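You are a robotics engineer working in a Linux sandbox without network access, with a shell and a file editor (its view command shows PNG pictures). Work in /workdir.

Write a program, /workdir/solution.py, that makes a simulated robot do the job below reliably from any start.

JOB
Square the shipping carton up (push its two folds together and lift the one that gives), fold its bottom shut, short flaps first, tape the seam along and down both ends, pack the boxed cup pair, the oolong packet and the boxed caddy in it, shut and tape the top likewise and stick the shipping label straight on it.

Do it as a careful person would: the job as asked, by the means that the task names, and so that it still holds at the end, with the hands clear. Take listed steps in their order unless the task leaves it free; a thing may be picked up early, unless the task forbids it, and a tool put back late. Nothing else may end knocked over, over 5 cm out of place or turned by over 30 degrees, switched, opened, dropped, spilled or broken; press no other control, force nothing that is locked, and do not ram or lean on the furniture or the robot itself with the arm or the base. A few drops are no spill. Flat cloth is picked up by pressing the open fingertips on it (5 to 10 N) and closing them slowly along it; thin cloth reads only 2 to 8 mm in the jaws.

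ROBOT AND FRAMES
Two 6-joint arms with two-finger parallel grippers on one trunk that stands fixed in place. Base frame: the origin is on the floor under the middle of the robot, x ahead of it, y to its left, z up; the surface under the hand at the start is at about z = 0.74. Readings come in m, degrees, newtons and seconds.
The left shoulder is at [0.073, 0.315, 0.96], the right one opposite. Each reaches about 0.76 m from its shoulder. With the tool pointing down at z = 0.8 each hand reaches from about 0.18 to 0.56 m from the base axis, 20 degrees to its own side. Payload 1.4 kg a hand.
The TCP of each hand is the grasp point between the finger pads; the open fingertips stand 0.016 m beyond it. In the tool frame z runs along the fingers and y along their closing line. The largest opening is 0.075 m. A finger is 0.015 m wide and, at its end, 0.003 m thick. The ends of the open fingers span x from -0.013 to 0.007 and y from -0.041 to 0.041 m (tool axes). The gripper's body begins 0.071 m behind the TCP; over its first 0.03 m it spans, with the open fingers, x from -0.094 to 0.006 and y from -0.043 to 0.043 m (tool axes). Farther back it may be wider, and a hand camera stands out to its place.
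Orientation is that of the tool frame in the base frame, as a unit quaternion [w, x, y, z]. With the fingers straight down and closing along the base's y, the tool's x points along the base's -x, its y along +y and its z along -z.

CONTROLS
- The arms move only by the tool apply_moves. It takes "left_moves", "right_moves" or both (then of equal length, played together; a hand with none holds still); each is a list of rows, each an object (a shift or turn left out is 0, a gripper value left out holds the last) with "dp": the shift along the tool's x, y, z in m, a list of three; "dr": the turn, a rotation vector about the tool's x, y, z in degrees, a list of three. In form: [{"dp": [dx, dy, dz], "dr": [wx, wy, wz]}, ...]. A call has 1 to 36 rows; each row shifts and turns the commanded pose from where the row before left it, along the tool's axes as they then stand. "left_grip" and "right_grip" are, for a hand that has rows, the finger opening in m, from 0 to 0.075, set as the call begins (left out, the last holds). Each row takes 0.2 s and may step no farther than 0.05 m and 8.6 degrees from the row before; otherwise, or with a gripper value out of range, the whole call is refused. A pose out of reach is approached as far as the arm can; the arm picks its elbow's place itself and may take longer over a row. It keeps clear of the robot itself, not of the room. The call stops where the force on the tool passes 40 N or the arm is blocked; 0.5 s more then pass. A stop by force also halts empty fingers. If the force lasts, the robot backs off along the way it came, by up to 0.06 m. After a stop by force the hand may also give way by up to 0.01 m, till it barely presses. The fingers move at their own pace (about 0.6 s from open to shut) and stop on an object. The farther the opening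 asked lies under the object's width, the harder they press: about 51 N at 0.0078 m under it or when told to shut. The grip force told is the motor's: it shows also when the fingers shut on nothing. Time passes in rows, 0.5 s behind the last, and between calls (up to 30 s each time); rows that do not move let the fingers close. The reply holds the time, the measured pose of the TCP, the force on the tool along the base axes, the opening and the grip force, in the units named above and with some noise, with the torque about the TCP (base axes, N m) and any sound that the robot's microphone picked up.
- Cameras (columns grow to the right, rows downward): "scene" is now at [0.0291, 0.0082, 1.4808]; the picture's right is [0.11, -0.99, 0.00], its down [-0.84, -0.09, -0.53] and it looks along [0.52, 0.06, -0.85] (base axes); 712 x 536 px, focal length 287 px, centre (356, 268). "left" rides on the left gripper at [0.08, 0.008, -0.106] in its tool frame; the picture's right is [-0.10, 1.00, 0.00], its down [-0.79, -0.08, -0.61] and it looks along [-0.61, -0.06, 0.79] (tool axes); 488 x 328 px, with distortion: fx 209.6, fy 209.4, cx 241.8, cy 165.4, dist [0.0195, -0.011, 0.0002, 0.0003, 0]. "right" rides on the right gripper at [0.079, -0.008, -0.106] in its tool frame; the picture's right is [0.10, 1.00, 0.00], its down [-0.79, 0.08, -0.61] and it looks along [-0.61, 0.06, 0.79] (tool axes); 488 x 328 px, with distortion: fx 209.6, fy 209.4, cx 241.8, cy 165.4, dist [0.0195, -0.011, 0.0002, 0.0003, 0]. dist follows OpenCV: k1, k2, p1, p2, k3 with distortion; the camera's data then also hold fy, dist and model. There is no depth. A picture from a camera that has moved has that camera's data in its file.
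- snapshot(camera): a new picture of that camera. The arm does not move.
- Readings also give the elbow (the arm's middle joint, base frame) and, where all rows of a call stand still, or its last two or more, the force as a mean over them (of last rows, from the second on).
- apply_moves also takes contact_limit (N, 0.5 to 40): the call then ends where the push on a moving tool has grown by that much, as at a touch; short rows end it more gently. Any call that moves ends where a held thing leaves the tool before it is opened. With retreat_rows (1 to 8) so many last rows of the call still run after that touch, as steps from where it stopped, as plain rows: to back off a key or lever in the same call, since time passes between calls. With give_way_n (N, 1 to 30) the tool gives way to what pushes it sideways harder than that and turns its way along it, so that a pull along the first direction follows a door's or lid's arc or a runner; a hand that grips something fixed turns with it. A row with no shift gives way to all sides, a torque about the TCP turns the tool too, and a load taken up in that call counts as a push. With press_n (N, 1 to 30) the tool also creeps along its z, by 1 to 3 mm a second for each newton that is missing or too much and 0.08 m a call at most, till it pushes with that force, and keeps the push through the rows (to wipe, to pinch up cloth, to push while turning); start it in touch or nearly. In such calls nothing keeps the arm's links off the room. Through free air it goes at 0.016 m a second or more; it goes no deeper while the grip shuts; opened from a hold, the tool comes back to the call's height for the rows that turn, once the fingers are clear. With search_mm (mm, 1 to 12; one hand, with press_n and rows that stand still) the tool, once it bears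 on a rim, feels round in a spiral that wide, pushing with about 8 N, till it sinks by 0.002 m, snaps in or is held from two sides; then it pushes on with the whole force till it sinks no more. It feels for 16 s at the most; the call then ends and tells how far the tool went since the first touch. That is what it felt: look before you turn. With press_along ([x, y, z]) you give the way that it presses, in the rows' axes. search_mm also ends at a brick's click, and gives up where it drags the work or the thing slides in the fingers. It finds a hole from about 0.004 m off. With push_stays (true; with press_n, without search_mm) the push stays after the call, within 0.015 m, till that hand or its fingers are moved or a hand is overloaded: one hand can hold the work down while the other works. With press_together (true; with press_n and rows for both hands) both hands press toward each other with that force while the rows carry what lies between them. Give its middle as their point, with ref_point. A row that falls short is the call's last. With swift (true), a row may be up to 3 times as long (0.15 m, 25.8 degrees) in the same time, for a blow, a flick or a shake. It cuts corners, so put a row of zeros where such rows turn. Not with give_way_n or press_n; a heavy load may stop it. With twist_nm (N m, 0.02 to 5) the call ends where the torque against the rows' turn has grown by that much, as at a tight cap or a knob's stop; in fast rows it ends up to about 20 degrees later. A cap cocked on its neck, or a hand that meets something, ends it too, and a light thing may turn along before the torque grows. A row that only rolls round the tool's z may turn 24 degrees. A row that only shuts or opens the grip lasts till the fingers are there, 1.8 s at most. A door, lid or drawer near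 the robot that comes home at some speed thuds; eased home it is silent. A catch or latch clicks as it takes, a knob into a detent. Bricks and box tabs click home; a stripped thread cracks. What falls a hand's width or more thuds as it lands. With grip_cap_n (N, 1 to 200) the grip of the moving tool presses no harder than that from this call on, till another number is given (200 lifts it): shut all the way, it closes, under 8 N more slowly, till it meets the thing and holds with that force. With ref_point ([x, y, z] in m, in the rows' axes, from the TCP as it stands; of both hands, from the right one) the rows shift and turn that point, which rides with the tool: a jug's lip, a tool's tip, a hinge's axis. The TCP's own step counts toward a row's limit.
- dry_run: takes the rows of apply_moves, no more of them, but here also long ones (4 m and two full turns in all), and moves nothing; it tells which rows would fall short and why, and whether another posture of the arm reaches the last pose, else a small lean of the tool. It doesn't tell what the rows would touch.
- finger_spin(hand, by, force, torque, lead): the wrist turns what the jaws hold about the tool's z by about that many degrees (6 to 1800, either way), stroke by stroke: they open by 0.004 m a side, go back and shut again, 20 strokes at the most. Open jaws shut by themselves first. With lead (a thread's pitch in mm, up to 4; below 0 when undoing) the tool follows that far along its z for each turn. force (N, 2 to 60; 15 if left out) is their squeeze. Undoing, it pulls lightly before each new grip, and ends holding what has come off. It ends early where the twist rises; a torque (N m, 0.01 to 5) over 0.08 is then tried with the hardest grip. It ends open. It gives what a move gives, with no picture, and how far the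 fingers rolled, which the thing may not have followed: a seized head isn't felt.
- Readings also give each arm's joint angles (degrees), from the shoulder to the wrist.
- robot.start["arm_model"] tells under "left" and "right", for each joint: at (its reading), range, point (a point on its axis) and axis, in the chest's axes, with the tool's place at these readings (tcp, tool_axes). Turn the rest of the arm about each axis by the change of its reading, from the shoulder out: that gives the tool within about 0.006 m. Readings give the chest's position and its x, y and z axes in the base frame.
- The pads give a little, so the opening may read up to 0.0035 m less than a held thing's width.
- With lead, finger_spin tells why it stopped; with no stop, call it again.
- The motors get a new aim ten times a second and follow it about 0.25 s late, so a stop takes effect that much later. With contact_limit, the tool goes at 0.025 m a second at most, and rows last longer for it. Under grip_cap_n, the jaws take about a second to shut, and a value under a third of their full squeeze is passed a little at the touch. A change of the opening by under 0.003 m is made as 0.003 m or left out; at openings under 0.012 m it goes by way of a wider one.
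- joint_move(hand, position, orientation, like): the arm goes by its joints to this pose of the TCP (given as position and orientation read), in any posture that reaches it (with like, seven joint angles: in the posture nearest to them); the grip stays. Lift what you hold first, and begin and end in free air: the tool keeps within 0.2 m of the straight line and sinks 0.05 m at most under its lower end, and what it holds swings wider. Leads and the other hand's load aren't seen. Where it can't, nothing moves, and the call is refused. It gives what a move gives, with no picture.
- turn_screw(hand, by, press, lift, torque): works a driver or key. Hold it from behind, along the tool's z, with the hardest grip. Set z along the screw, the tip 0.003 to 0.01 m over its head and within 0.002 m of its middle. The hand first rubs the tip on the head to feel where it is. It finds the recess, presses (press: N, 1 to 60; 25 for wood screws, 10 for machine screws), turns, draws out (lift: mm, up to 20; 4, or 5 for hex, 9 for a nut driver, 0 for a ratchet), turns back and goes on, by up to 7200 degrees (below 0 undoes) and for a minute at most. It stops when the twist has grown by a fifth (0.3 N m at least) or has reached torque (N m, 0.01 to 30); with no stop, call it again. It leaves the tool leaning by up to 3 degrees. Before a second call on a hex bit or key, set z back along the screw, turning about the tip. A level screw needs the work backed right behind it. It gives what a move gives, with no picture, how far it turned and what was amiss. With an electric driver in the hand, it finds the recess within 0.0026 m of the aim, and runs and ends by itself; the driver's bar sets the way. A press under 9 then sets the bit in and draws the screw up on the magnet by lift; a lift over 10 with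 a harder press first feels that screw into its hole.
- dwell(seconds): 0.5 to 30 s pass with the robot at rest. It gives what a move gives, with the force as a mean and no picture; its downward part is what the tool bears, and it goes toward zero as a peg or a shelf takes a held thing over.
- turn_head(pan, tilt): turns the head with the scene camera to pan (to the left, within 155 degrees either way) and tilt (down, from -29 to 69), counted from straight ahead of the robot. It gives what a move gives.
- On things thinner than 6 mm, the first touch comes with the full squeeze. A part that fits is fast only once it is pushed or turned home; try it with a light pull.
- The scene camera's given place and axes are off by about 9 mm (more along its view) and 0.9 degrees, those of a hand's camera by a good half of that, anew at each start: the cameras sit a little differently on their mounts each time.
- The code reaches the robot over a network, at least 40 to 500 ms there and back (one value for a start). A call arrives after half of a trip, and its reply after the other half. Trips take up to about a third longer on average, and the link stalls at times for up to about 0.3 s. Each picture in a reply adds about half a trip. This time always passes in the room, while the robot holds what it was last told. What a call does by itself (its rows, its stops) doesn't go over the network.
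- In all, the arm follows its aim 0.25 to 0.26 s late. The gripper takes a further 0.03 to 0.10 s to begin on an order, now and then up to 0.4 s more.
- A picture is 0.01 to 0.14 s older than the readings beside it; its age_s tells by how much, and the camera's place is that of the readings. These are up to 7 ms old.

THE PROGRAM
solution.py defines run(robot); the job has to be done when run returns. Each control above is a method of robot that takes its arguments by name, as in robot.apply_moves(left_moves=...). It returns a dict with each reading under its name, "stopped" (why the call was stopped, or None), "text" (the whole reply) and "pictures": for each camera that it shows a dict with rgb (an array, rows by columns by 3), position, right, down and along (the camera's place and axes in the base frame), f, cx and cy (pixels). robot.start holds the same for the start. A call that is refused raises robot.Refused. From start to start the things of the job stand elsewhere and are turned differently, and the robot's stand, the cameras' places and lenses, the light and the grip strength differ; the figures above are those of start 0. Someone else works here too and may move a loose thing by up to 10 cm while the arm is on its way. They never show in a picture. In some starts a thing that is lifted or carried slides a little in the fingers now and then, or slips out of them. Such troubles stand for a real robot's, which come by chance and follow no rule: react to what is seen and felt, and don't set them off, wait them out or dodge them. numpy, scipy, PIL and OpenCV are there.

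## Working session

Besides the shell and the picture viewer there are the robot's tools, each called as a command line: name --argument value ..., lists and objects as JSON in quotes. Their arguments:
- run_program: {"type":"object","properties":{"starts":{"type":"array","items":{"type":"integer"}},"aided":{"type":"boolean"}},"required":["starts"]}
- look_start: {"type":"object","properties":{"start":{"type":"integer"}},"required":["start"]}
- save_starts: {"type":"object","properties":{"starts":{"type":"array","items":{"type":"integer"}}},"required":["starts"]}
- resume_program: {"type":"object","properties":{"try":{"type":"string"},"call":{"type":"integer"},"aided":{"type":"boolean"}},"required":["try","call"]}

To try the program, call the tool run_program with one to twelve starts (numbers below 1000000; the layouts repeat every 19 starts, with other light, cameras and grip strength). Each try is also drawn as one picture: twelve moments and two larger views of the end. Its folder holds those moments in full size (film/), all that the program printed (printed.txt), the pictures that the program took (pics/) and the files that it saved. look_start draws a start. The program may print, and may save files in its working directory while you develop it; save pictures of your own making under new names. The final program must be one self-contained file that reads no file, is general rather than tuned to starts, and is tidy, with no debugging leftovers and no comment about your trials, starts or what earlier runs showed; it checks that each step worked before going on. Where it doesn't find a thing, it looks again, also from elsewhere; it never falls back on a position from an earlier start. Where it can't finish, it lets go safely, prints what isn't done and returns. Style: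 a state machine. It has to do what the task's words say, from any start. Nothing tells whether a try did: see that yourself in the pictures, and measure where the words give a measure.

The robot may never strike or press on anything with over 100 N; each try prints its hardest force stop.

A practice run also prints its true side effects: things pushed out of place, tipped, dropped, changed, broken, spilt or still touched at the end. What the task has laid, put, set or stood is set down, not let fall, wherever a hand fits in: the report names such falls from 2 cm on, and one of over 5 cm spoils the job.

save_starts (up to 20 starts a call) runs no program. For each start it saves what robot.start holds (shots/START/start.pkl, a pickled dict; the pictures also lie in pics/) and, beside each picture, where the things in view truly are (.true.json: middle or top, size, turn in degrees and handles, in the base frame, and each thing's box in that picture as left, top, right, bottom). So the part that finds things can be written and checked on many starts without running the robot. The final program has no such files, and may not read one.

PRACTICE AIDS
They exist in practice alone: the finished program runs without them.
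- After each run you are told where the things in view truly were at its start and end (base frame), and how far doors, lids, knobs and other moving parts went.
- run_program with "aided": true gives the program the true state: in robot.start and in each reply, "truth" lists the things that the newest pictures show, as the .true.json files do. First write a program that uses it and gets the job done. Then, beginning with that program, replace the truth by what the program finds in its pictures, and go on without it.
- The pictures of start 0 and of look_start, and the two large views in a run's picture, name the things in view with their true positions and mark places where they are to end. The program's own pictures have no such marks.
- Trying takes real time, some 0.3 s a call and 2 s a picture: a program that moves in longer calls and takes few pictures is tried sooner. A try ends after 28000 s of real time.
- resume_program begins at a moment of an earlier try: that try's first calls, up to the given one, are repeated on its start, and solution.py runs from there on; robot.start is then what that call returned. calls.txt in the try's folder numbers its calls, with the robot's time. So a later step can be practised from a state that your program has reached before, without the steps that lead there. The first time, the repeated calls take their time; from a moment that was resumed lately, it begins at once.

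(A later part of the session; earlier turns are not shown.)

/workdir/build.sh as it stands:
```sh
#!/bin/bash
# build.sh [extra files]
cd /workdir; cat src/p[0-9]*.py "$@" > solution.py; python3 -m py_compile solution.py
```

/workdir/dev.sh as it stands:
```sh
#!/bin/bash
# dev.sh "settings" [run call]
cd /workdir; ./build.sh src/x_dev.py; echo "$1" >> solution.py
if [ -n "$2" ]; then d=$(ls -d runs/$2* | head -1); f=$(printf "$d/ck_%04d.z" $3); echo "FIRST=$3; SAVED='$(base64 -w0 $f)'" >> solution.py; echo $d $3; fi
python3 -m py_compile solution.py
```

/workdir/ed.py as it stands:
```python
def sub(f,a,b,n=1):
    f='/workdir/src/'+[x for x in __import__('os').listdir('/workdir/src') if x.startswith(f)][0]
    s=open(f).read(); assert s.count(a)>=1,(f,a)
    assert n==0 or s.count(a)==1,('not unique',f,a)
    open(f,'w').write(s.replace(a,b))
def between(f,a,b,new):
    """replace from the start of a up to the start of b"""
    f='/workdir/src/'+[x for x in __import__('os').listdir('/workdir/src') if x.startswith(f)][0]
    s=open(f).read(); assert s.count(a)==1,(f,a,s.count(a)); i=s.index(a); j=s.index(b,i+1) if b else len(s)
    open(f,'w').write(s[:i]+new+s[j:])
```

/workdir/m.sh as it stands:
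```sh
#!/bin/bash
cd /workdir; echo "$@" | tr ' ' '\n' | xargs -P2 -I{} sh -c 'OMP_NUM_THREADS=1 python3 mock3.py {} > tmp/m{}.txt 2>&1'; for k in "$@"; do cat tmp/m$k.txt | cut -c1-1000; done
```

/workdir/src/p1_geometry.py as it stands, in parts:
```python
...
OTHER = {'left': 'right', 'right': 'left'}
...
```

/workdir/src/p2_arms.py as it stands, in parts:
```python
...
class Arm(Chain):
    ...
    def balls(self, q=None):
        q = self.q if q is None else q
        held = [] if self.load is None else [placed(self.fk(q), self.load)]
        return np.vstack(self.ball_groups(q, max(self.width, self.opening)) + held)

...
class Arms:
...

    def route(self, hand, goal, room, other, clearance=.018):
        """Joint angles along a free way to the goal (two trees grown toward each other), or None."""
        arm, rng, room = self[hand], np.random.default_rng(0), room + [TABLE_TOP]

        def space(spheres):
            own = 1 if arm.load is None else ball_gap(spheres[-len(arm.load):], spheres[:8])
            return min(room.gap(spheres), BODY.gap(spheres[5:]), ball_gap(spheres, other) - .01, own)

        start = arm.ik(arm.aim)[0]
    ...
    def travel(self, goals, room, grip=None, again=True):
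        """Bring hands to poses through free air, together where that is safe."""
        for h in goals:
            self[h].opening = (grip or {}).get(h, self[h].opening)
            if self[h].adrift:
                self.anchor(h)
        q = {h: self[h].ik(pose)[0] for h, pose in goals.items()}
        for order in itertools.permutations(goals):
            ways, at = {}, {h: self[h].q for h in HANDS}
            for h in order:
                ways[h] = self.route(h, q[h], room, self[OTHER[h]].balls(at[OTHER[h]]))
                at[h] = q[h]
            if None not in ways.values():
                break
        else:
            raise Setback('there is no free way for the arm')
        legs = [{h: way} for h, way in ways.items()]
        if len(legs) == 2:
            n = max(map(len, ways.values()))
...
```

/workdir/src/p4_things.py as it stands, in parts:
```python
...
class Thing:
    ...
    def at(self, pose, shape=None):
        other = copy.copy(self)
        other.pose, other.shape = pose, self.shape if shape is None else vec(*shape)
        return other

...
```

```bash
cd /workdir && cat > tmp/e.py <<'EOF'
from ed import *
sub('p2', "        for order in itertools.permutations(goals):", "        for clearance, order in itertools.product((.018, .011, .005), itertools.permutations(goals)):")
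sub('p2', "self[OTHER[h]].balls(at[OTHER[h]]))", "self[OTHER[h]].balls(at[OTHER[h]]), clearance)")
sub('p2', "room, other, clearance=.018):", "room, other, clearance):")
EOF
PYTHONPATH=. python3 tmp/e.py && ./build.sh && time V=4 ./m.sh 12 0 1 2 4 5 8 9 10 11 14 15 16 17 18 | cut -c1-420
```

```text
12 [gun 35,-58,-71] [ddy] [ket] [drag air] [air] > sq(34,0,0)1.0 gr(34,7,0)1.2 fo(34,6,0)1.3 > ta(36,-18,55)0.4 {1 num 0.4, 2 num 0.7, 0(17 balls 1.1, 14 balls 1.1, 4r body12 1.5) 1.0} > gr(34,-8,0)1.3 gr(39,1,0)1.3 [air] [ket] [ddy] > pa(34,7,-20)1.0 [drag air] [air] pa(34,7,-20)1.0 pa(34,7,-20)0.9 > pa(34,1,-30)0.6 > fo(38,1,8)1.3 > ta(38,-20,45)0.3 {1 num 0.3, 2 num 0.8, 0(2 ballsbody 1.3, 17 balls 1.5, 1r joint3 
0 [gun 42,-44,-50] [ket] [air] > sq(44,7,0)1.1 gr(44,14,0)1.3 fo(44,6,0)1.3 > ta(44,-8,55)1.1 > gr(48,-3,10)1.3 gr(50,6,0)1.3 pa(39,9,-10)0.7 > pa(36,15,-10)1.0 pa(36,15,-10)0.3 {12 num 0.3, 4l work 1.1, 10l joint4 1.2} [ddy] pa(36,15,-10)1.0 > fo(38,12,8)1.3 > ta(44,-8,55)1.1 > la(44,-6,5)1.3 [gun 57,-32,4] | 482 calls 31s 
1 [gun 38,-49,-57] [air] [ket] > sq(41,4,8)1.3 gr(39,11,8)1.3 fo(41,6,0)1.3 > ta(44,-14,55)1.1 > gr(50,-17,0)1.3 gr(51,-17,0)1.3 > pa(39,7,-10)0.3 {12 num 0.3, 1l joint4 0.7, 10l joint4 0.8} [air] > pa(39,15,-10)1.0 pa(39,15,-10)0.3 {12 num 0.3, 4l work 1.1, 10l joint4 1.2} [ket] > > pa(39,15,-10)1.0 > pa(39,13,-10)0.7 > fo(41,7,0)1.3 > ta(44,-14,50)1.1 > la(41,-11,5)1.3 [gun 61,-38,0] | 547 calls 36s 
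2 [gun 38,-44,-57] [air] [ket] > [ket] sq(42,9,8)1.0 > gr(39,13,0)1.3 fo(39,10,8)1.3 > ta(42,-8,55)1.1 > gr(47,-6,10)1.3 gr(47,0,10)1.3 pa(38,10,-10)1.0 pa(38,10,-10)0.7 pa(38,10,-10)0.3 {12 num 0.3, 4l work 1.1, 8l joint6 1.1} [ddy] pa(38,10,-10)1.0 > fo(38,10,8)1.3 > ta(42,-9,55)1.1 > la(42,-8,5)1.3 [gun 55,-35,-1] | 497 calls 28s 
4 [gun 44,-41,-50] [ket] [air] > sq(47,9,0)0.8 > gr(50,12,0)1.3 fo(45,7,0)1.3 > ta(48,-9,55)1.1 > gr(54,-8,0)1.3 gr(56,-8,0)1.3 pa(44,10,-10)0.7 pa(44,10,-10)0.3 {12 num 0.3, 9l joint4 0.7, 1l joint4 0.7} [ket] pa(44,10,-10)0.7 pa(44,10,-10)0.3 {12 num 0.3, 9l joint4 0.7, 1l joint4 0.7} [ddy] pa(44,10,-10)0.7 > fo(47,10,8)1.3 > ta(48,-9,55)1.1 > la(48,-2,5)1.3 [gun 66,-29,0] | 495 calls 26s 
5 [gun 42,-42,-50] [air] [ket] > sq(45,10,0)1.3 gr(45,17,0)1.3 fo(45,6,0)1.3 > ta(45,-5,60)1.1 > gr(53,-9,0)1.3 gr(54,-9,0)1.3 > pa(42,18,-20)1.0 pa(42,18,-20)1.0 pa(42,18,-20)0.3 {12 num 0.3, 11l joint4 1.0, 8l work 1.1} [drag ddy] [ddy] pa(42,18,-20)1.0 > fo(44,12,8)1.3 > ta(45,-5,55)1.1 > la(45,-2,5)1.3 [gun 62,-29,-1] | 494 calls 26s 
8 [gun 41,-43,-50] [air] [ket] [ddy] > [ket] sq(36,12,8)1.1 [ket] gr(35,19,8)1.2 fo(36,6,0)1.3 > ta(42,-6,55)1.1 > gr(36,6,0)1.3 [ket] gr(39,9,0)1.3 pa(38,12,-10)0.8 > pa(39,15,-10)1.0 pa(39,15,-10)1.0 > fo(38,10,8)1.3 > ta(42,-6,55)1.1 > la(41,-3,5)1.3 [gun 52,-29,0] | 522 calls 23s 
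9 [gun 35,-54,-64] [ddy] [ket] [air] > sq(39,0,8)1.3 gr(38,7,8)1.3 fo(38,3,0)1.3 > ta(41,-5,55)1.0 > gr(41,-3,0)1.3 gr(41,-2,0)1.3 [air] [ket] [ddy] pa(39,6,-20)1.0 pa(39,6,-20)1.0 pa(39,6,-20)1.0 > fo(39,6,0)1.3 > ta(41,-17,45)1.1 > la(39,-12,5)1.3 [gun 56,-41,3] | 512 calls 25s 
10 [gun 41,-46,-57] [ket] [air] > sq(47,7,0)1.2 gr(47,14,0)1.2 fo(47,6,0)1.3 > ta(45,-9,55)1.1 > gr(54,-9,0)1.3 gr(54,-14,0)1.3 [air] pa(41,10,-10)0.3 {12 num 0.3, 1l joint4 0.5, 9l joint4 0.6} [air] > pa(41,19,-10)1.0 pa(41,19,-10)0.7 pa(41,19,-10)0.3 {12 num 0.3, 9l joint4 1.0, 10l joint4 1.1} [ddy] pa(41,19,-10)1.0 > fo(42,12,8)1.3 > ta(45,-5,55)1.1 > la(45,-5,5)1.3 [gun 62,-35,-1] | 513 calls 29s 
11 [gun 40,-47,-57] [ddy] [air] > sq(39,7,8)1.0 gr(38,14,8)1.2 fo(39,7,0)1.3 > ta(41,-9,50)1.1 > gr(39,3,0)1.3 gr(41,6,0)1.3 > pa(42,10,-10)0.3 {12 num 0.3, 10l joint4 0.9, 8l joint6 0.9} [air] pa(42,10,-10)0.9 pa(42,10,-10)0.3 {12 num 0.3, 10l joint4 0.9, 8l joint6 0.9} [ket] pa(42,10,-10)0.9 pa(42,10,-10)0.9 > fo(41,10,8)1.3 > ta(41,-12,45)1.1 > la(41,-2,5)1.3 [gun 51,-28,1] | 496 calls 24s 
14 [gun 41,-37,-50] [air] [ket] > sq(36,12,8)0.5 gr(35,19,8)1.0 fo(39,10,8)1.2 > ta(41,-2,60)1.0 > gr(36,12,0)1.3 gr(38,15,10)1.3 pa(38,15,-10)1.0 pa(38,15,-10)0.9 pa(38,15,-10)0.3 {12 num 0.3, 4l work 1.1, 8l work 1.6} [ddy] pa(38,15,-10)1.0 > fo(38,12,8)1.3 > ta(41,-3,50)1.0 > la(41,3,5)1.3 [gun 51,-23,1] | 473 calls 26s 
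15 [gun 44,-36,-50] [air] [ddy] [ket] > sq(44,12,0)0.5 gr(43,19,0)1.1 fo(42,12,8)1.3 > ta(41,1,60)0.9 > gr(39,13,0)1.3 gr(41,16,0)1.3 pa(41,13,-10)1.0 pa(41,13,-10)1.0 pa(41,13,-10)1.0 > fo(42,13,8)1.3 > ta(42,-3,55)1.1 > la(42,3,5)1.3 [gun 56,-23,2] | 474 calls 28s 
16 [gun 36,-49,-64] [ddy] [ket] [air] > sq(33,6,0)1.0 gr(33,13,0)1.3 fo(34,3,0)1.3 > ta(39,-11,55)0.7 > gr(33,0,0)1.3 gr(36,10,0)1.3 [air] pa(36,12,-10)1.0 pa(36,12,-10)0.7 pa(36,12,-10)1.0 > fo(36,4,8)1.1 > ta(39,-11,45)1.0 > la(36,-8,5)1.3 [gun 47,-35,-1] | 488 calls 22s square/take/r/body:-2 square/put/r/body:-1 tidy/put/r/body:-2
17 [gun 40,-46,-57] [ddy] [ket] > sq(39,9,8)1.1 gr(38,16,8)1.0 fo(41,7,0)1.3 > ta(41,-8,55)1.1 > gr(41,4,0)1.3 gr(41,6,0)1.3 pa(36,10,-10)0.8 pa(36,10,-10)1.0 pa(36,10,-10)1.0 > fo(38,10,8)1.3 > ta(41,-11,55)1.0 > la(41,-8,5)1.3 [gun 51,-34,0] | 464 calls 19s 
18 [gun 38,-47,-57] [air] [ddy] > sq(38,9,8)1.1 gr(36,16,8)1.0 fo(38,10,8)1.3 > ta(39,-11,60)1.0 > gr(38,3,0)1.3 gr(39,6,0)1.3 > pa(41,7,-10)0.3 {12 num 0.3, 10l joint4 0.7, 9l joint4 0.8} [air] > pa(41,12,-10)1.0 pa(41,12,-10)0.3 {12 num 0.3, 4l work 1.1, 10l joint4 1.2} [ket] pa(41,12,-10)1.0 pa(41,12,-10)1.0 > fo(41,12,8)1.3 > ta(39,-8,45)1.0 > la(39,-5,5)1.3 [gun 52,-30,2] | 507 calls 27s 
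real	4m12.213s
user	7m46.502s
sys	0m0.810s
```

```bash
cd /workdir && ./dev.sh "MAX_SETBACKS=7"
```

```text
(no output)
```

run_program --starts '[19,20,22,23,24,28,29,30,31,32,33,34]' --aided true

```text
start 19: the program ran to its end; ended at 1466 s after 828 calls; force stops 0; side effects: none; picture: runs/078_start19/film.png
truly, at the start (base frame, m): shipping carton middle [0.422, 0.078, 0.742], turned -93.0 degrees; boxed cup pair middle [0.329, 0.247, 0.759], turned 157.0 degrees; shipping carton inside top [0.38, 0.08, 0.813], turned -93.0 degrees; oolong packet middle [0.51, 0.299, 0.757], turned -54.0 degrees; boxed caddy middle [0.57, 0.409, 0.76], turned 164.0 degrees; shipping label middle [0.629, -0.316, 0.815], turned -88.0 degrees; shipping carton back bottom flap middle [0.331, -0.058, 0.751], turned to 0.0 degrees (shut 90.0, open 0.0); shipping carton front bottom flap middle [0.338, 0.082, 0.742], turned to 0.0 degrees (shut 90.0, open 0.0); shipping carton back wall middle [0.415, -0.062, 0.751], turned to 178.0 degrees (shut 90.0, open 0.0); shipping carton left bottom flap middle [0.343, 0.112, 0.748], turned to 0.0 degrees (shut 90.0, open 0.0); shipping carton left wall middle [0.423, 0.108, 0.748], turned to 2.0 degrees (shut 90.0, open 0.0); shipping carton back top flap middle [0.499, -0.066, 0.751], turned to 0.0 degrees (shut 90.0, open 0.0); shipping carton front top flap middle [0.505, 0.074, 0.742], turned to 0.0 degrees (shut 90.0, open 0.0); shipping carton left top flap middle [0.503, 0.104, 0.748], turned to 0.0 degrees (shut 90.0, open 0.0); red tape gun middle [0.426, -0.278, 0.769], turned 4.0 degrees; millstone lid middle [0.345, 0.51, 0.752], turned 90.0 degrees
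truly, at the end (base frame, m): shipping carton middle [0.475, -0.012, 0.79], turned -84.0 degrees; shipping label middle [0.366, -0.022, 0.84], turned 7.0 degrees; tasting cup middle [0.24, -0.5, 0.754], turned 90.0 degrees; tasting cup middle [0.32, -0.5, 0.754], turned 90.0 degrees; tasting cup middle [0.24, -0.58, 0.754], turned 90.0 degrees; millstone lid middle [0.345, 0.51, 0.752], turned 90.0 degrees; tasting cup middle [0.32, -0.58, 0.754], turned 90.0 degrees; tasting cup middle [0.4, -0.5, 0.754], turned 90.0 degrees; infuser basket middle [0.335, 0.6, 0.758], turned 90.0 degrees; red tape gun middle [0.424, -0.277, 0.769], turned 4.0 degrees; tasting cup middle [0.4, -0.58, 0.754], turned 90.0 degrees; millstone bowl middle [0.475, 0.524, 0.771], turned -30.0 degrees; little teapot middle [0.489, -0.544, 0.765], turned -82.0 degrees; shipping carton right wall middle [0.413, -0.121, 0.79], turned to 90.0 degrees (shut 90.0, open 0.0); shipping carton right top flap middle [0.41, -0.085, 0.834], turned to 89.8 degrees (shut 90.0, open 0.0); shipping carton left wall middle [0.393, 0.082, 0.79], turned to 90.0 degrees (shut 90.0, open 0.0)
truly, parts that move: shipping carton back bottom flap turns from 90 (shut) to 0 (open) degrees: 0 at the start, -0.1 to 90.4 on the way, 90 at the end; shipping carton front bottom flap turns from 90 (shut) to 0 (open) degrees: 0 at the start, 0 to 90.3 on the way, 90 at the end; shipping carton back wall turns from 90 (shut) to 0 (open) degrees: 178 at the start, 45 to 178 on the way, 90 at the end; shipping carton left bottom flap turns from 90 (shut) to 0 (open) degrees: 0 at the start, 0 to 105.2 on the way, 89.7 at the end; shipping carton left wall turns from 90 (shut) to 0 (open) degrees: 2 at the start, 2 to 135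 on the way, 90 at the end; shipping carton back top flap turns from 90 (shut) to 0 (open) degrees: 0 at the start, 0 to 90.3 on the way, 90 at the end; shipping carton front top flap turns from 90 (shut) to 0 (open) degrees: 0 at the start, -5.1 to 90.3 on the way, 90.1 at the end; shipping carton left top flap turns from 90 (shut) to 0 (open) degrees: 0 at the start, 0 to 101.4 on the way, 89.8 at the end
folding the bottom: what the left hand held has slipped out
the carton is packed, taped and labelled

start 20: the program ran to its end; ended at 1482 s after 859 calls; force stops 0; side effects: none; picture: runs/078_start20/film.png
truly, at the start (base frame, m): shipping carton middle [0.427, -0.006, 0.742], turned -76.0 degrees; boxed cup pair middle [0.467, 0.31, 0.759], turned 175.0 degrees; shipping carton inside top [0.386, -0.016, 0.813], turned -76.0 degrees; oolong packet middle [0.515, 0.208, 0.757], turned 43.0 degrees; boxed caddy middle [0.577, 0.317, 0.76], turned 152.0 degrees; shipping label middle [0.676, -0.386, 0.815], turned -90.0 degrees; shipping carton back bottom flap middle [0.38, -0.162, 0.751], turned to 0.0 degrees (shut 90.0, open 0.0); shipping carton front bottom flap middle [0.346, -0.026, 0.742], turned to 0.0 degrees (shut 90.0, open 0.0); shipping carton left bottom flap middle [0.342, 0.004, 0.748], turned to 0.0 degrees (shut 90.0, open 0.0); shipping carton back wall middle [0.461, -0.142, 0.751], turned to 178.0 degrees (shut 90.0, open 0.0); shipping carton left wall middle [0.42, 0.023, 0.748], turned to 2.0 degrees (shut 90.0, open 0.0); shipping carton back top flap middle [0.542, -0.121, 0.751], turned to 0.0 degrees (shut 90.0, open 0.0); infuser basket middle [0.385, 0.55, 0.758], turned 90.0 degrees; shipping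 carton front top flap middle [0.508, 0.014, 0.742], turned to 0.0 degrees (shut 90.0, open 0.0); shipping carton left top flap middle [0.497, 0.043, 0.748], turned to 0.0 degrees (shut 90.0, open 0.0); millstone lid middle [0.395, 0.46, 0.752], turned 90.0 degrees
truly, at the end (base frame, m): shipping carton middle [0.354, -0.105, 0.79], turned -84.0 degrees; shipping carton inside top [0.425, -0.098, 0.832], turned -84.0 degrees; shipping label middle [0.388, -0.101, 0.84], turned 6.0 degrees; tasting cup middle [0.29, -0.55, 0.754], turned 90.0 degrees; millstone lid middle [0.395, 0.46, 0.752], turned 90.0 degrees; tasting cup middle [0.37, -0.55, 0.754], turned 90.0 degrees; infuser basket middle [0.385, 0.55, 0.758], turned 90.0 degrees; tasting cup middle [0.29, -0.63, 0.754], turned 90.0 degrees; shipping carton right bottom flap middle [0.432, -0.164, 0.834], turned to 89.8 degrees (shut 90.0, open 0.0); tasting cup middle [0.37, -0.63, 0.754], turned 90.0 degrees; tasting cup middle [0.45, -0.55, 0.754], turned 90.0 degrees; shipping carton right wall middle [0.436, -0.2, 0.79], turned to 89.6 degrees (shut 90.0, open 0.0); crank handle middle [0.385, 0.629, 0.77], turned 90.0 degrees; red tape gun middle [0.479, -0.34, 0.769], turned -1.0 degrees; shipping carton front bottom flap middle [0.389, -0.102, 0.838], turned to 90.2 degrees (shut 90.0, open 0.0); millstone bowl middle [0.525, 0.474, 0.771], turned -30.0 degrees
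truly, parts that move: shipping carton back bottom flap turns from 90 (shut) to 0 (open) degrees: 0 at the start, -5.5 to 90.3 on the way, 90 at the end; shipping carton front bottom flap turns from 90 (shut) to 0 (open) degrees: 0 at the start, -0.5 to 90.4 on the way, 90.2 at the end; shipping carton left bottom flap turns from 90 (shut) to 0 (open) degrees: 0 at the start, 0 to 101.3 on the way, 89.8 at the end; shipping carton back wall turns from 90 (shut) to 0 (open) degrees: 178 at the start, 45 to 178 on the way, 90.4 at the end; shipping carton left wall turns from 90 (shut) to 0 (open) degrees: 2 at the start, 2 to 135 on the way, 89.6 at the end; shipping carton back top flap turns from 90 (shut) to 0 (open) degrees: 0 at the start, 0 to 90.3 on the way, 90 at the end; shipping carton front top flap turns from 90 (shut) to 0 (open) degrees: 0 at the start, -1.1 to 90.3 on the way, 90 at the end; shipping carton left top flap turns from 90 (shut) to 0 (open) degrees: 0 at the start, 0 to 106.3 on the way, 89.7 at the end
folding the bottom: the carton has not rolled over
folding the bottom: the flaps are not folded in
the carton is packed, taped and labelled

start 22: the program ran to its end; ended at 356 s after 178 calls; force stops 0; side effects: none; picture: runs/078_start22/film.png
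truly, at the start (base frame, m): shipping carton middle [0.331, 0.196, 0.742], turned -63.0 degrees; boxed cup pair middle [0.276, 0.436, 0.759], turned -117.0 degrees; shipping carton inside top [0.294, 0.177, 0.813], turned -63.0 degrees; oolong packet middle [0.476, 0.343, 0.757], turned 88.0 degrees; boxed caddy middle [0.454, 0.524, 0.76], turned -99.0 degrees; shipping label middle [0.583, -0.2, 0.815], turned -94.0 degrees; shipping carton back bottom flap middle [0.319, 0.033, 0.751], turned to 0.0 degrees (shut 90.0, open 0.0); shipping carton back wall middle [0.394, 0.071, 0.751], turned to 178.0 degrees (shut 90.0, open 0.0); shipping carton front bottom flap middle [0.256, 0.158, 0.742], turned to 0.0 degrees (shut 90.0, open 0.0); shipping carton left top flap middle [0.389, 0.259, 0.748], turned to 0.0 degrees (shut 90.0, open 0.0); shipping carton left wall middle [0.318, 0.223, 0.748], turned to 2.0 degrees (shut 90.0, open 0.0); shipping carton left bottom flap middle [0.246, 0.187, 0.748], turned to 0.0 degrees (shut 90.0, open 0.0); shipping carton front top flap middle [0.406, 0.233, 0.742], turned to 0.0 degrees (shut 90.0, open 0.0); red tape gun middle [0.379, -0.154, 0.769], turned -2.0 degrees; shipping carton back top flap middle [0.469, 0.108, 0.751], turned to 0.0 degrees (shut 90.0, open 0.0); millstone lid middle [0.295, 0.61, 0.752], turned 90.0 degrees
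truly, at the end (base frame, m): shipping carton middle [0.331, 0.196, 0.742], turned -63.0 degrees; boxed cup pair middle [0.281, 0.477, 0.759], turned -90.0 degrees; shipping carton inside top [0.294, 0.177, 0.813], turned -63.0 degrees; oolong packet middle [0.512, 0.275, 0.757], turned 88.0 degrees; boxed caddy middle [0.454, 0.524, 0.76], turned -99.0 degrees; shipping label middle [0.583, -0.2, 0.818], turned -94.0 degrees; tasting cup middle [0.19, -0.4, 0.754], turned 90.0 degrees; tasting cup middle [0.19, -0.48, 0.754], turned 90.0 degrees; tasting cup middle [0.27, -0.4, 0.754], turned 90.0 degrees; tasting cup middle [0.27, -0.48, 0.754], turned 90.0 degrees; tasting cup middle [0.35, -0.4, 0.754], turned 90.0 degrees; tasting cup middle [0.35, -0.48, 0.754], turned 90.0 degrees; shipping carton left wall middle [0.318, 0.223, 0.748], turned to 2.0 degrees (shut 90.0, open 0.0); shipping carton left bottom flap middle [0.246, 0.187, 0.748], turned to 0.0 degrees (shut 90.0, open 0.0); millstone lid middle [0.295, 0.61, 0.752], turned 90.0 degrees; shipping carton left top flap middle [0.389, 0.259, 0.748], turned to 0.0 degrees (shut 90.0, open 0.0)
truly, parts that move: shipping carton back bottom flap turns from 90 (shut) to 0 (open) degrees: 0 at the start, 0 to 0 on the way, 0 at the end; shipping carton back wall turns from 90 (shut) to 0 (open) degrees: 178 at the start, 178 to 178 on the way, 178 at the end; shipping carton front bottom flap turns from 90 (shut) to 0 (open) degrees: 0 at the start, 0 to 0 on the way, 0 at the end; shipping carton left top flap turns from 90 (shut) to 0 (open) degrees: 0 at the start, 0 to 0 on the way, 0 at the end; shipping carton left wall turns from 90 (shut) to 0 (open) degrees: 2 at the start, 2 to 2 on the way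, 2 at the end; shipping carton left bottom flap turns from 90 (shut) to 0 (open) degrees: 0 at the start, 0 to 0 on the way, 0 at the end; shipping carton front top flap turns from 90 (shut) to 0 (open) degrees: 0 at the start, 0 to 0 on the way, 0 at the end; shipping carton back top flap turns from 90 (shut) to 0 (open) degrees: 0 at the start, 0 to 0 on the way, 0 at the end
squaring the carton: the oolong packet is not where it was
squaring the carton: there is no room to take the oolong packet
squaring the carton: there is no room to take the oolong packet
squaring the carton: there is no room to take the oolong packet
squaring the carton: there is no room to take the oolong packet
not done: squaring the carton, folding the bottom, taping the bottom, packing, folding the top, taping the top, labelling, putting the tape gun back

start 23: the program ran to its end; ended at 1526 s after 772 calls; force stops 0; side effects: none; picture: runs/078_start23/film.png
truly, at the start (base frame, m): shipping carton middle [0.476, 0.105, 0.742], turned -76.0 degrees; boxed cup pair middle [0.46, 0.397, 0.759], turned -154.0 degrees; shipping carton inside top [0.435, 0.095, 0.813], turned -76.0 degrees; oolong packet middle [0.589, 0.274, 0.757], turned 7.0 degrees; boxed caddy middle [0.68, 0.384, 0.76], turned 14.0 degrees; shipping label middle [0.734, -0.338, 0.815], turned -90.0 degrees; shipping carton back bottom flap middle [0.428, -0.05, 0.751], turned to 0.0 degrees (shut 90.0, open 0.0); shipping carton front bottom flap middle [0.395, 0.085, 0.742], turned to 0.0 degrees (shut 90.0, open 0.0); shipping carton left bottom flap middle [0.391, 0.115, 0.748], turned to 0.0 degrees (shut 90.0, open 0.0); shipping carton back wall middle [0.51, -0.03, 0.751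], turned to 178.0 degrees (shut 90.0, open 0.0); shipping carton left wall middle [0.469, 0.135, 0.748], turned to 2.0 degrees (shut 90.0, open 0.0); shipping carton left top flap middle [0.546, 0.154, 0.748], turned to 0.0 degrees (shut 90.0, open 0.0); shipping carton back top flap middle [0.591, -0.01, 0.751], turned to 0.0 degrees (shut 90.0, open 0.0); shipping carton front top flap middle [0.557, 0.126, 0.742], turned to 0.0 degrees (shut 90.0, open 0.0); millstone lid middle [0.445, 0.51, 0.752], turned 90.0 degrees; red tape gun middle [0.529, -0.243, 0.769], turned 1.0 degrees
truly, at the end (base frame, m): shipping carton middle [0.542, -0.017, 0.79], turned -85.0 degrees; shipping label middle [0.432, -0.029, 0.84], turned 5.0 degrees; tasting cup middle [0.34, -0.5, 0.754], turned 90.0 degrees; tasting cup middle [0.34, -0.58, 0.754], turned 90.0 degrees; tasting cup middle [0.42, -0.5, 0.754], turned 90.0 degrees; millstone lid middle [0.445, 0.51, 0.752], turned 90.0 degrees; tasting cup middle [0.42, -0.58, 0.754], turned 90.0 degrees; infuser basket middle [0.435, 0.6, 0.758], turned 90.0 degrees; tasting cup middle [0.5, -0.5, 0.754], turned 90.0 degrees; tasting cup middle [0.5, -0.58, 0.754], turned 90.0 degrees; millstone bowl middle [0.575, 0.524, 0.771], turned -30.0 degrees; shipping carton right wall middle [0.48, -0.126, 0.79], turned to 89.3 degrees (shut 90.0, open 0.0); shipping carton right top flap middle [0.476, -0.09, 0.834], turned to 89.8 degrees (shut 90.0, open 0.0); red tape gun middle [0.529, -0.245, 0.769], turned 0.0 degrees
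truly, parts that move: shipping carton back bottom flap turns from 90 (shut) to 0 (open) degrees: 0 at the start, 0 to 90.3 on the way, 90 at the end; shipping carton front bottom flap turns from 90 (shut) to 0 (open) degrees: 0 at the start, 0 to 90.3 on the way, 90 at the end; shipping carton left bottom flap turns from 90 (shut) to 0 (open) degrees: 0 at the start, 0 to 106.1 on the way, 89.7 at the end; shipping carton back wall turns from 90 (shut) to 0 (open) degrees: 178 at the start, 45 to 178 on the way, 90.7 at the end; shipping carton left wall turns from 90 (shut) to 0 (open) degrees: 2 at the start, 2 to 135 on the way, 89.3 at the end; shipping carton left top flap turns from 90 (shut) to 0 (open) degrees: 0 at the start, 0 to 101.4 on the way, 89.8 at the end; shipping carton back top flap turns from 90 (shut) to 0 (open) degrees: 0 at the start, 0 to 90.4 on the way, 90.1 at the end; shipping carton front top flap turns from 90 (shut) to 0 (open) degrees: 0 at the start, -3.2 to 90.3 on the way, 90.1 at the end
the carton is packed, taped and labelled

start 24: the program ran to its end; ended at 1444 s after 818 calls; force stops 0; side effects: none; picture: runs/078_start24/film.png
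truly, at the start (base frame, m): boxed cup pair middle [0.399, 0.315, 0.759], turned -71.0 degrees; shipping carton inside top [0.443, 0.125, 0.813], turned -90.0 degrees; oolong packet middle [0.572, 0.315, 0.757], turned -108.0 degrees; boxed caddy middle [0.662, 0.374, 0.76], turned 99.0 degrees; shipping label middle [0.678, -0.285, 0.815], turned -90.0 degrees; shipping carton back bottom flap middle [0.401, -0.015, 0.751], turned to 0.0 degrees (shut 90.0, open 0.0); shipping carton front bottom flap middle [0.401, 0.125, 0.742], turned to 0.0 degrees (shut 90.0, open 0.0); shipping carton left bottom flap middle [0.405, 0.155, 0.748], turned to 0.0 degrees (shut 90.0, open 0.0); shipping carton back wall middle [0.485, -0.015, 0.751], turned to 178.0 degrees (shut 90.0, open 0.0); shipping carton left wall middle [0.485, 0.155, 0.748], turned to 2.0 degrees (shut 90.0, open 0.0); shipping carton back top flap middle [0.569, -0.015, 0.751], turned to 0.0 degrees (shut 90.0, open 0.0); shipping carton left top flap middle [0.565, 0.155, 0.748], turned to 0.0 degrees (shut 90.0, open 0.0); red tape gun middle [0.479, -0.24, 0.769], turned 0.0 degrees; shipping carton front top flap middle [0.569, 0.125, 0.742], turned to 0.0 degrees (shut 90.0, open 0.0); millstone lid middle [0.395, 0.56, 0.752], turned 90.0 degrees
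truly, at the end (base frame, m): shipping carton middle [0.526, -0.015, 0.79], turned -86.0 degrees; shipping label middle [0.42, -0.02, 0.84], turned 4.0 degrees; tasting cup middle [0.29, -0.45, 0.754], turned 90.0 degrees; tasting cup middle [0.29, -0.53, 0.754], turned 90.0 degrees; tasting cup middle [0.37, -0.45, 0.754], turned 90.0 degrees; tasting cup middle [0.37, -0.53, 0.754], turned 90.0 degrees; tasting cup middle [0.45, -0.45, 0.754], turned 90.0 degrees; millstone lid middle [0.395, 0.56, 0.752], turned 90.0 degrees; tasting cup middle [0.45, -0.53, 0.754], turned 90.0 degrees; infuser basket middle [0.385, 0.65, 0.758], turned 90.0 degrees; red tape gun middle [0.481, -0.237, 0.769], turned 0.0 degrees; little teapot middle [0.539, -0.494, 0.765], turned -82.0 degrees; shipping carton right wall middle [0.461, -0.121, 0.79], turned to 90.0 degrees (shut 90.0, open 0.0); millstone bowl middle [0.525, 0.574, 0.771], turned -30.0 degrees; shipping carton right top flap middle [0.459, -0.086, 0.834], turned to 89.8 degrees (shut 90.0, open 0.0)
truly, parts that move: shipping carton back bottom flap turns from 90 (shut) to 0 (open) degrees: 0 at the start, -0.3 to 90.3 on the way, 90 at the end; shipping carton front bottom flap turns from 90 (shut) to 0 (open) degrees: 0 at the start, 0 to 90.3 on the way, 90 at the end; shipping carton left bottom flap turns from 90 (shut) to 0 (open) degrees: 0 at the start, 0 to 106.3 on the way, 89.7 at the end; shipping carton back wall turns from 90 (shut) to 0 (open) degrees: 178 at the start, 45 to 178 on the way, 90 at the end; shipping carton left wall turns from 90 (shut) to 0 (open) degrees: 2 at the start, 2 to 135 on the way, 90 at the end; shipping carton back top flap turns from 90 (shut) to 0 (open) degrees: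 0 at the start, -0.8 to 90.3 on the way, 90.1 at the end; shipping carton left top flap turns from 90 (shut) to 0 (open) degrees: 0 at the start, 0 to 101.4 on the way, 89.8 at the end; shipping carton front top flap turns from 90 (shut) to 0 (open) degrees: 0 at the start, -4.8 to 90.3 on the way, 90.1 at the end
squaring the carton: the carton has not opened
the carton is packed, taped and labelled

start 28: the program ran to its end; ended at 1583 s after 751 calls; force stops 0; side effects: none; picture: runs/078_start28/film.png
truly, at the start (base frame, m): shipping carton middle [0.416, -0.017, 0.742], turned -82.0 degrees; boxed cup pair middle [0.382, 0.282, 0.759], turned 160.0 degrees; shipping carton inside top [0.374, -0.023, 0.813], turned -82.0 degrees; oolong packet middle [0.361, 0.174, 0.757], turned 26.0 degrees; boxed caddy middle [0.503, 0.284, 0.76], turned -13.0 degrees; shipping label middle [0.631, -0.425, 0.815], turned -91.0 degrees; infuser basket middle [0.335, 0.5, 0.758], turned 90.0 degrees; crank handle middle [0.335, 0.579, 0.77], turned 90.0 degrees; millstone lid middle [0.345, 0.41, 0.752], turned 90.0 degrees; shipping carton back bottom flap middle [0.352, -0.168, 0.751], turned to 0.0 degrees (shut 90.0, open 0.0); shipping carton front bottom flap middle [0.333, -0.029, 0.742], turned to 0.0 degrees (shut 90.0, open 0.0); shipping carton left bottom flap middle [0.333, 0.001, 0.748], turned to 0.0 degrees (shut 90.0, open 0.0); parts holder middle [0.335, 0.625, 0.757], turned -90.0 degrees; millstone bowl middle [0.475, 0.424, 0.771], turned -30.0 degrees; shipping carton back wall middle [0.435, -0.156, 0.751], turned to 178.0 degrees (shut 90.0, open 0.0); shipping carton left wall middle [0.412, 0.012, 0.748], turned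 to 2.0 degrees (shut 90.0, open 0.0)
truly, at the end (base frame, m): shipping carton middle [0.476, -0.067, 0.79], turned -85.0 degrees; shipping label middle [0.367, -0.077, 0.84], turned 5.0 degrees; millstone lid middle [0.345, 0.41, 0.752], turned 90.0 degrees; infuser basket middle [0.335, 0.5, 0.758], turned 90.0 degrees; tasting cup middle [0.24, -0.6, 0.754], turned 90.0 degrees; red tape gun middle [0.428, -0.361, 0.769], turned 2.0 degrees; tasting cup middle [0.32, -0.6, 0.754], turned 90.0 degrees; millstone bowl middle [0.475, 0.424, 0.771], turned -30.0 degrees; parts holder middle [0.335, 0.625, 0.757], turned -90.0 degrees; shipping carton right wall middle [0.414, -0.176, 0.79], turned to 89.9 degrees (shut 90.0, open 0.0); tasting cup middle [0.4, -0.6, 0.754], turned 90.0 degrees; shipping carton right top flap middle [0.411, -0.14, 0.834], turned to 89.7 degrees (shut 90.0, open 0.0); tasting cup middle [0.24, -0.68, 0.754], turned 90.0 degrees; tasting cup middle [0.32, -0.68, 0.754], turned 90.0 degrees; shipping carton back top flap middle [0.368, -0.078, 0.838], turned to 90.1 degrees (shut 90.0, open 0.0); shipping carton back wall middle [0.333, -0.081, 0.79], turned to 90.1 degrees (shut 90.0, open 0.0)
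truly, parts that move: shipping carton back bottom flap turns from 90 (shut) to 0 (open) degrees: 0 at the start, -1.5 to 90.3 on the way, 90 at the end; shipping carton front bottom flap turns from 90 (shut) to 0 (open) degrees: 0 at the start, -1.5 to 90.3 on the way, 90 at the end; shipping carton left bottom flap turns from 90 (shut) to 0 (open) degrees: 0 at the start, 0 to 106 on the way, 89.7 at the end; shipping carton back wall turns from 90 (shut) to 0 (open) degrees: 178 at the start, 45 to 178 on the way, 90.1 at the end; shipping carton left wall turns from 90 (shut) to 0 (open) degrees: 2 at the start, 2 to 135 on the way, 89.9 at the end; shipping carton left top flap turns from 90 (shut) to 0 (open) degrees: 0 at the start, 0 to 101.3 on the way, 89.7 at the end; shipping carton front top flap turns from 90 (shut) to 0 (open) degrees: 0 at the start, -5.3 to 90.3 on the way, 90.1 at the end; shipping carton back top flap turns from 90 (shut) to 0 (open) degrees: 0 at the start, 0 to 90.3 on the way, 90.1 at the end
the carton is packed, taped and labelled

start 29: the program ran to its end; ended at 1723 s after 849 calls; force stops 0; side effects: none; picture: runs/078_start29/film.png
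truly, at the start (base frame, m): shipping carton middle [0.485, 0.075, 0.742], turned -90.0 degrees; boxed cup pair middle [0.584, 0.243, 0.759], turned -38.0 degrees; shipping carton inside top [0.443, 0.075, 0.813], turned -90.0 degrees; oolong packet middle [0.469, 0.321, 0.757], turned 71.0 degrees; boxed caddy middle [0.639, 0.344, 0.76], turned -95.0 degrees; shipping label middle [0.678, -0.335, 0.815], turned -90.0 degrees; shipping carton back bottom flap middle [0.401, -0.065, 0.751], turned to 0.0 degrees (shut 90.0, open 0.0); shipping carton back wall middle [0.485, -0.065, 0.751], turned to 178.0 degrees (shut 90.0, open 0.0); shipping carton front bottom flap middle [0.401, 0.075, 0.742], turned to 0.0 degrees (shut 90.0, open 0.0); shipping carton left bottom flap middle [0.405, 0.105, 0.748], turned to 0.0 degrees (shut 90.0, open 0.0); shipping carton left wall middle [0.485, 0.105, 0.748], turned to 2.0 degrees (shut 90.0, open 0.0); shipping carton back top flap middle [0.569, -0.065, 0.751], turned to 0.0 degrees (shut 90.0, open 0.0); red tape gun middle [0.479, -0.29, 0.769], turned 0.0 degrees; shipping carton left top flap middle [0.565, 0.105, 0.748], turned to 0.0 degrees (shut 90.0, open 0.0); shipping carton front top flap middle [0.569, 0.075, 0.742], turned to 0.0 degrees (shut 90.0, open 0.0); millstone lid middle [0.395, 0.51, 0.752], turned 90.0 degrees
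truly, at the end (base frame, m): shipping carton middle [0.506, -0.033, 0.79], turned -84.0 degrees; shipping label middle [0.401, -0.042, 0.84], turned 6.0 degrees; tasting cup middle [0.29, -0.5, 0.754], turned 90.0 degrees; tasting cup middle [0.37, -0.5, 0.754], turned 90.0 degrees; tasting cup middle [0.29, -0.58, 0.754], turned 90.0 degrees; millstone lid middle [0.395, 0.51, 0.752], turned 90.0 degrees; tasting cup middle [0.37, -0.58, 0.754], turned 90.0 degrees; tasting cup middle [0.45, -0.501, 0.754], turned 91.0 degrees; infuser basket middle [0.385, 0.6, 0.758], turned 90.0 degrees; tasting cup middle [0.45, -0.58, 0.754], turned 90.0 degrees; red tape gun middle [0.482, -0.289, 0.769], turned 0.0 degrees; shipping carton right wall middle [0.446, -0.141, 0.79], turned to 90.0 degrees (shut 90.0, open 0.0); shipping carton right top flap middle [0.442, -0.106, 0.834], turned to 89.8 degrees (shut 90.0, open 0.0); millstone bowl middle [0.525, 0.524, 0.771], turned -30.0 degrees; little teapot middle [0.539, -0.544, 0.765], turned -82.0 degrees; shipping carton back top flap middle [0.399, -0.044, 0.838], turned to 90.1 degrees (shut 90.0, open 0.0)
truly, parts that move: shipping carton back bottom flap turns from 90 (shut) to 0 (open) degrees: 0 at the start, -1.6 to 90.4 on the way, 90 at the end; shipping carton back wall turns from 90 (shut) to 0 (open) degrees: 178 at the start, 45 to 178 on the way, 90 at the end; shipping carton front bottom flap turns from 90 (shut) to 0 (open) degrees: 0 at the start, -1.4 to 90.3 on the way, 90 at the end; shipping carton left bottom flap turns from 90 (shut) to 0 (open) degrees: 0 at the start, 0 to 105.3 on the way, 89.7 at the end; shipping carton left wall turns from 90 (shut) to 0 (open) degrees: 2 at the start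, 2 to 135 on the way, 90 at the end; shipping carton back top flap turns from 90 (shut) to 0 (open) degrees: 0 at the start, 0 to 90.3 on the way, 90.1 at the end; shipping carton left top flap turns from 90 (shut) to 0 (open) degrees: 0 at the start, 0 to 101.4 on the way, 89.8 at the end; shipping carton front top flap turns from 90 (shut) to 0 (open) degrees: 0 at the start, -3.8 to 90.3 on the way, 90.1 at the end
folding the bottom: the carton is not where it was
packing: the oolong packet is not where it was
the carton is packed, taped and labelled

start 30: the program ran to its end; ended at 1539 s after 837 calls; force stops 0; side effects: none; picture: runs/078_start30/film.png
truly, at the start (base frame, m): shipping carton middle [0.373, 0.114, 0.742], turned -89.0 degrees; boxed cup pair middle [0.375, 0.378, 0.759], turned 131.0 degrees; shipping carton inside top [0.331, 0.113, 0.813], turned -89.0 degrees; oolong packet middle [0.57, 0.375, 0.757], turned -46.0 degrees; boxed caddy middle [0.366, 0.268, 0.76], turned -126.0 degrees; shipping label middle [0.583, -0.34, 0.815], turned -87.0 degrees; shipping carton back bottom flap middle [0.293, -0.028, 0.751], turned to 0.0 degrees (shut 90.0, open 0.0); shipping carton back wall middle [0.376, -0.026, 0.751], turned to 178.0 degrees (shut 90.0, open 0.0); shipping carton front bottom flap middle [0.29, 0.112, 0.742], turned to 0.0 degrees (shut 90.0, open 0.0); shipping carton left bottom flap middle [0.293, 0.142, 0.748], turned to 0.0 degrees (shut 90.0, open 0.0); shipping carton left wall middle [0.373, 0.144, 0.748], turned to 2.0 degrees (shut 90.0, open 0.0); shipping carton back top flap middle [0.46, -0.024, 0.751], turned to 0.0 degrees (shut 90.0, open 0.0); shipping carton front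 top flap middle [0.457, 0.116, 0.742], turned to 0.0 degrees (shut 90.0, open 0.0); shipping carton left top flap middle [0.453, 0.146, 0.748], turned to 0.0 degrees (shut 90.0, open 0.0); red tape gun middle [0.378, -0.23, 0.769], turned 1.0 degrees; carton leaflet middle [0.625, 0.055, 0.886], turned -90.0 degrees
truly, at the end (base frame, m): shipping carton middle [0.464, -0.028, 0.79], turned -86.0 degrees; shipping label middle [0.367, -0.033, 0.84], turned -1.0 degrees; tasting cup middle [0.19, -0.5, 0.754], turned 90.0 degrees; tasting cup middle [0.27, -0.5, 0.754], turned 90.0 degrees; millstone lid middle [0.295, 0.51, 0.752], turned 90.0 degrees; tasting cup middle [0.35, -0.5, 0.754], turned 90.0 degrees; tasting cup middle [0.19, -0.58, 0.754], turned 90.0 degrees; tasting cup middle [0.27, -0.58, 0.754], turned 90.0 degrees; infuser basket middle [0.285, 0.6, 0.758], turned 90.0 degrees; tasting cup middle [0.35, -0.58, 0.754], turned 90.0 degrees; millstone bowl middle [0.425, 0.524, 0.771], turned -30.0 degrees; red tape gun middle [0.382, -0.226, 0.769], turned -1.0 degrees; little teapot middle [0.439, -0.544, 0.765], turned -82.0 degrees; shipping carton right wall middle [0.399, -0.135, 0.79], turned to 90.0 degrees (shut 90.0, open 0.0); shipping carton right top flap middle [0.397, -0.099, 0.834], turned to 89.8 degrees (shut 90.0, open 0.0); parts holder middle [0.285, 0.725, 0.757], turned -90.0 degrees
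truly, parts that move: shipping carton back bottom flap turns from 90 (shut) to 0 (open) degrees: 0 at the start, -1.5 to 90.3 on the way, 90 at the end; shipping carton back wall turns from 90 (shut) to 0 (open) degrees: 178 at the start, 45 to 178 on the way, 90 at the end; shipping carton front bottom flap turns from 90 (shut) to 0 (open) degrees: 0 at the start, -1.5 to 90.4 on the way, 90 at the end; shipping carton left bottom flap turns from 90 (shut) to 0 (open) degrees: 0 at the start, 0 to 106.1 on the way, 89.7 at the end; shipping carton left wall turns from 90 (shut) to 0 (open) degrees: 2 at the start, 2 to 135 on the way, 90 at the end; shipping carton back top flap turns from 90 (shut) to 0 (open) degrees: 0 at the start, 0 to 90.4 on the way, 90.1 at the end; shipping carton front top flap turns from 90 (shut) to 0 (open) degrees: 0 at the start, -2.6 to 90.3 on the way, 90.1 at the end; shipping carton left top flap turns from 90 (shut) to 0 (open) degrees: 0 at the start, 0 to 101.4 on the way, 89.8 at the end
taping the top: tape is missing on the right end
the carton is packed, taped and labelled

start 31: the program ran to its end; ended at 1117 s after 575 calls; force stops 0; side effects: none; picture: runs/078_start31/film.png
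truly, at the start (base frame, m): boxed cup pair middle [0.235, 0.18, 0.759], turned -90.0 degrees; shipping carton inside top [0.293, -0.025, 0.813], turned -90.0 degrees; oolong packet middle [0.317, 0.211, 0.757], turned 65.0 degrees; boxed caddy middle [0.458, 0.201, 0.76], turned -139.0 degrees; shipping label middle [0.528, -0.435, 0.815], turned -90.0 degrees; crank handle middle [0.235, 0.579, 0.77], turned 90.0 degrees; infuser basket middle [0.235, 0.5, 0.758], turned 90.0 degrees; millstone bowl middle [0.375, 0.424, 0.771], turned -30.0 degrees; brewer base middle [0.365, 0.605, 0.749], turned -90.0 degrees; shipping carton back wall middle [0.335, -0.165, 0.751], turned to 178.0 degrees (shut 90.0, open 0.0); shipping carton back bottom flap middle [0.251, -0.165, 0.751], turned to 0.0 degrees (shut 90.0, open 0.0); parts holder middle [0.235, 0.625, 0.757], turned -90.0 degrees; millstone lid middle [0.245, 0.41, 0.752], turned 90.0 degrees; brewer cup middle [0.465, 0.48, 0.754], turned 90.0 degrees; lid knob middle [0.465, 0.56, 0.75], turned 90.0 degrees; shipping carton back top flap middle [0.419, -0.165, 0.751], turned to 0.0 degrees (shut 90.0, open 0.0)
truly, at the end (base frame, m): shipping carton middle [0.368, -0.268, 0.859], turned -24.0 degrees; boxed cup pair middle [0.265, 0.241, 0.759], turned 5.0 degrees; shipping carton inside top [0.397, -0.203, 0.901], turned -24.0 degrees; oolong packet middle [0.267, 0.319, 0.757], turned -61.0 degrees; boxed caddy middle [0.471, 0.365, 0.76], turned 0.0 degrees; shipping label middle [0.528, -0.435, 0.815], turned -90.0 degrees; millstone lid middle [0.245, 0.41, 0.752], turned 90.0 degrees; infuser basket middle [0.235, 0.5, 0.758], turned 90.0 degrees; shipping carton front bottom flap middle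 [0.382, -0.236, 0.907], turned to 90.2 degrees (shut 90.0, open 0.0); red tape gun middle [0.336, -0.397, 0.769], turned 1.0 degrees; shipping carton left bottom flap middle [0.337, -0.175, 0.903], turned to 89.9 degrees (shut 90.0, open 0.0); millstone bowl middle [0.375, 0.424, 0.771], turned -30.0 degrees; crank handle middle [0.235, 0.579, 0.77], turned 90.0 degrees; shipping carton left wall middle [0.304, -0.161, 0.859], turned to 89.9 degrees (shut 90.0, open 0.0); shipping carton front top flap middle [0.367, -0.269, 0.775], turned to -0.6 degrees (shut 90.0, open 0.0); tasting cup middle [0.22, -0.6, 0.754], turned 90.0 degrees
truly, parts that move: shipping carton back wall turns from 90 (shut) to 0 (open) degrees: 178 at the start, 45 to 178 on the way, 90.1 at the end; shipping carton back bottom flap turns from 90 (shut) to 0 (open) degrees: 0 at the start, -1.6 to 90.3 on the way, 90.1 at the end; shipping carton back top flap turns from 90 (shut) to 0 (open) degrees: 0 at the start, 0 to 9.3 on the way, 1.5 at the end; shipping carton left wall turns from 90 (shut) to 0 (open) degrees: 2 at the start, 2 to 135 on the way, 89.9 at the end; shipping carton left bottom flap turns from 90 (shut) to 0 (open) degrees: 0 at the start, 0 to 105.3 on the way, 89.9 at the end; shipping carton left top flap turns from 90 (shut) to 0 (open) degrees: 0 at the start, 0 to 2.2 on the way, 0.8 at the end; shipping carton front bottom flap turns from 90 (shut) to 0 (open) degrees: 0 at the start, -1.6 to 90.3 on the way, 90.2 at the end; shipping carton front top flap turns from 90 (shut) to 0 (open) degrees: 0 at the start, -3.9 to 1.4 on the way, -0.6 at the end
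squaring the carton: there is no room to take the boxed cup pair
taping the bottom: tape is missing on the left end
taping the bottom: a pose is out of the left arm's reach
taping the bottom: a pose is out of the left arm's reach
taping the bottom: a pose is out of the left arm's reach
not done: taping the bottom, packing, folding the top, taping the top, labelling, putting the tape gun back

start 32: the program ran to its end; ended at 1525 s after 886 calls; force stops 0; side effects: none; picture: runs/078_start32/film.png
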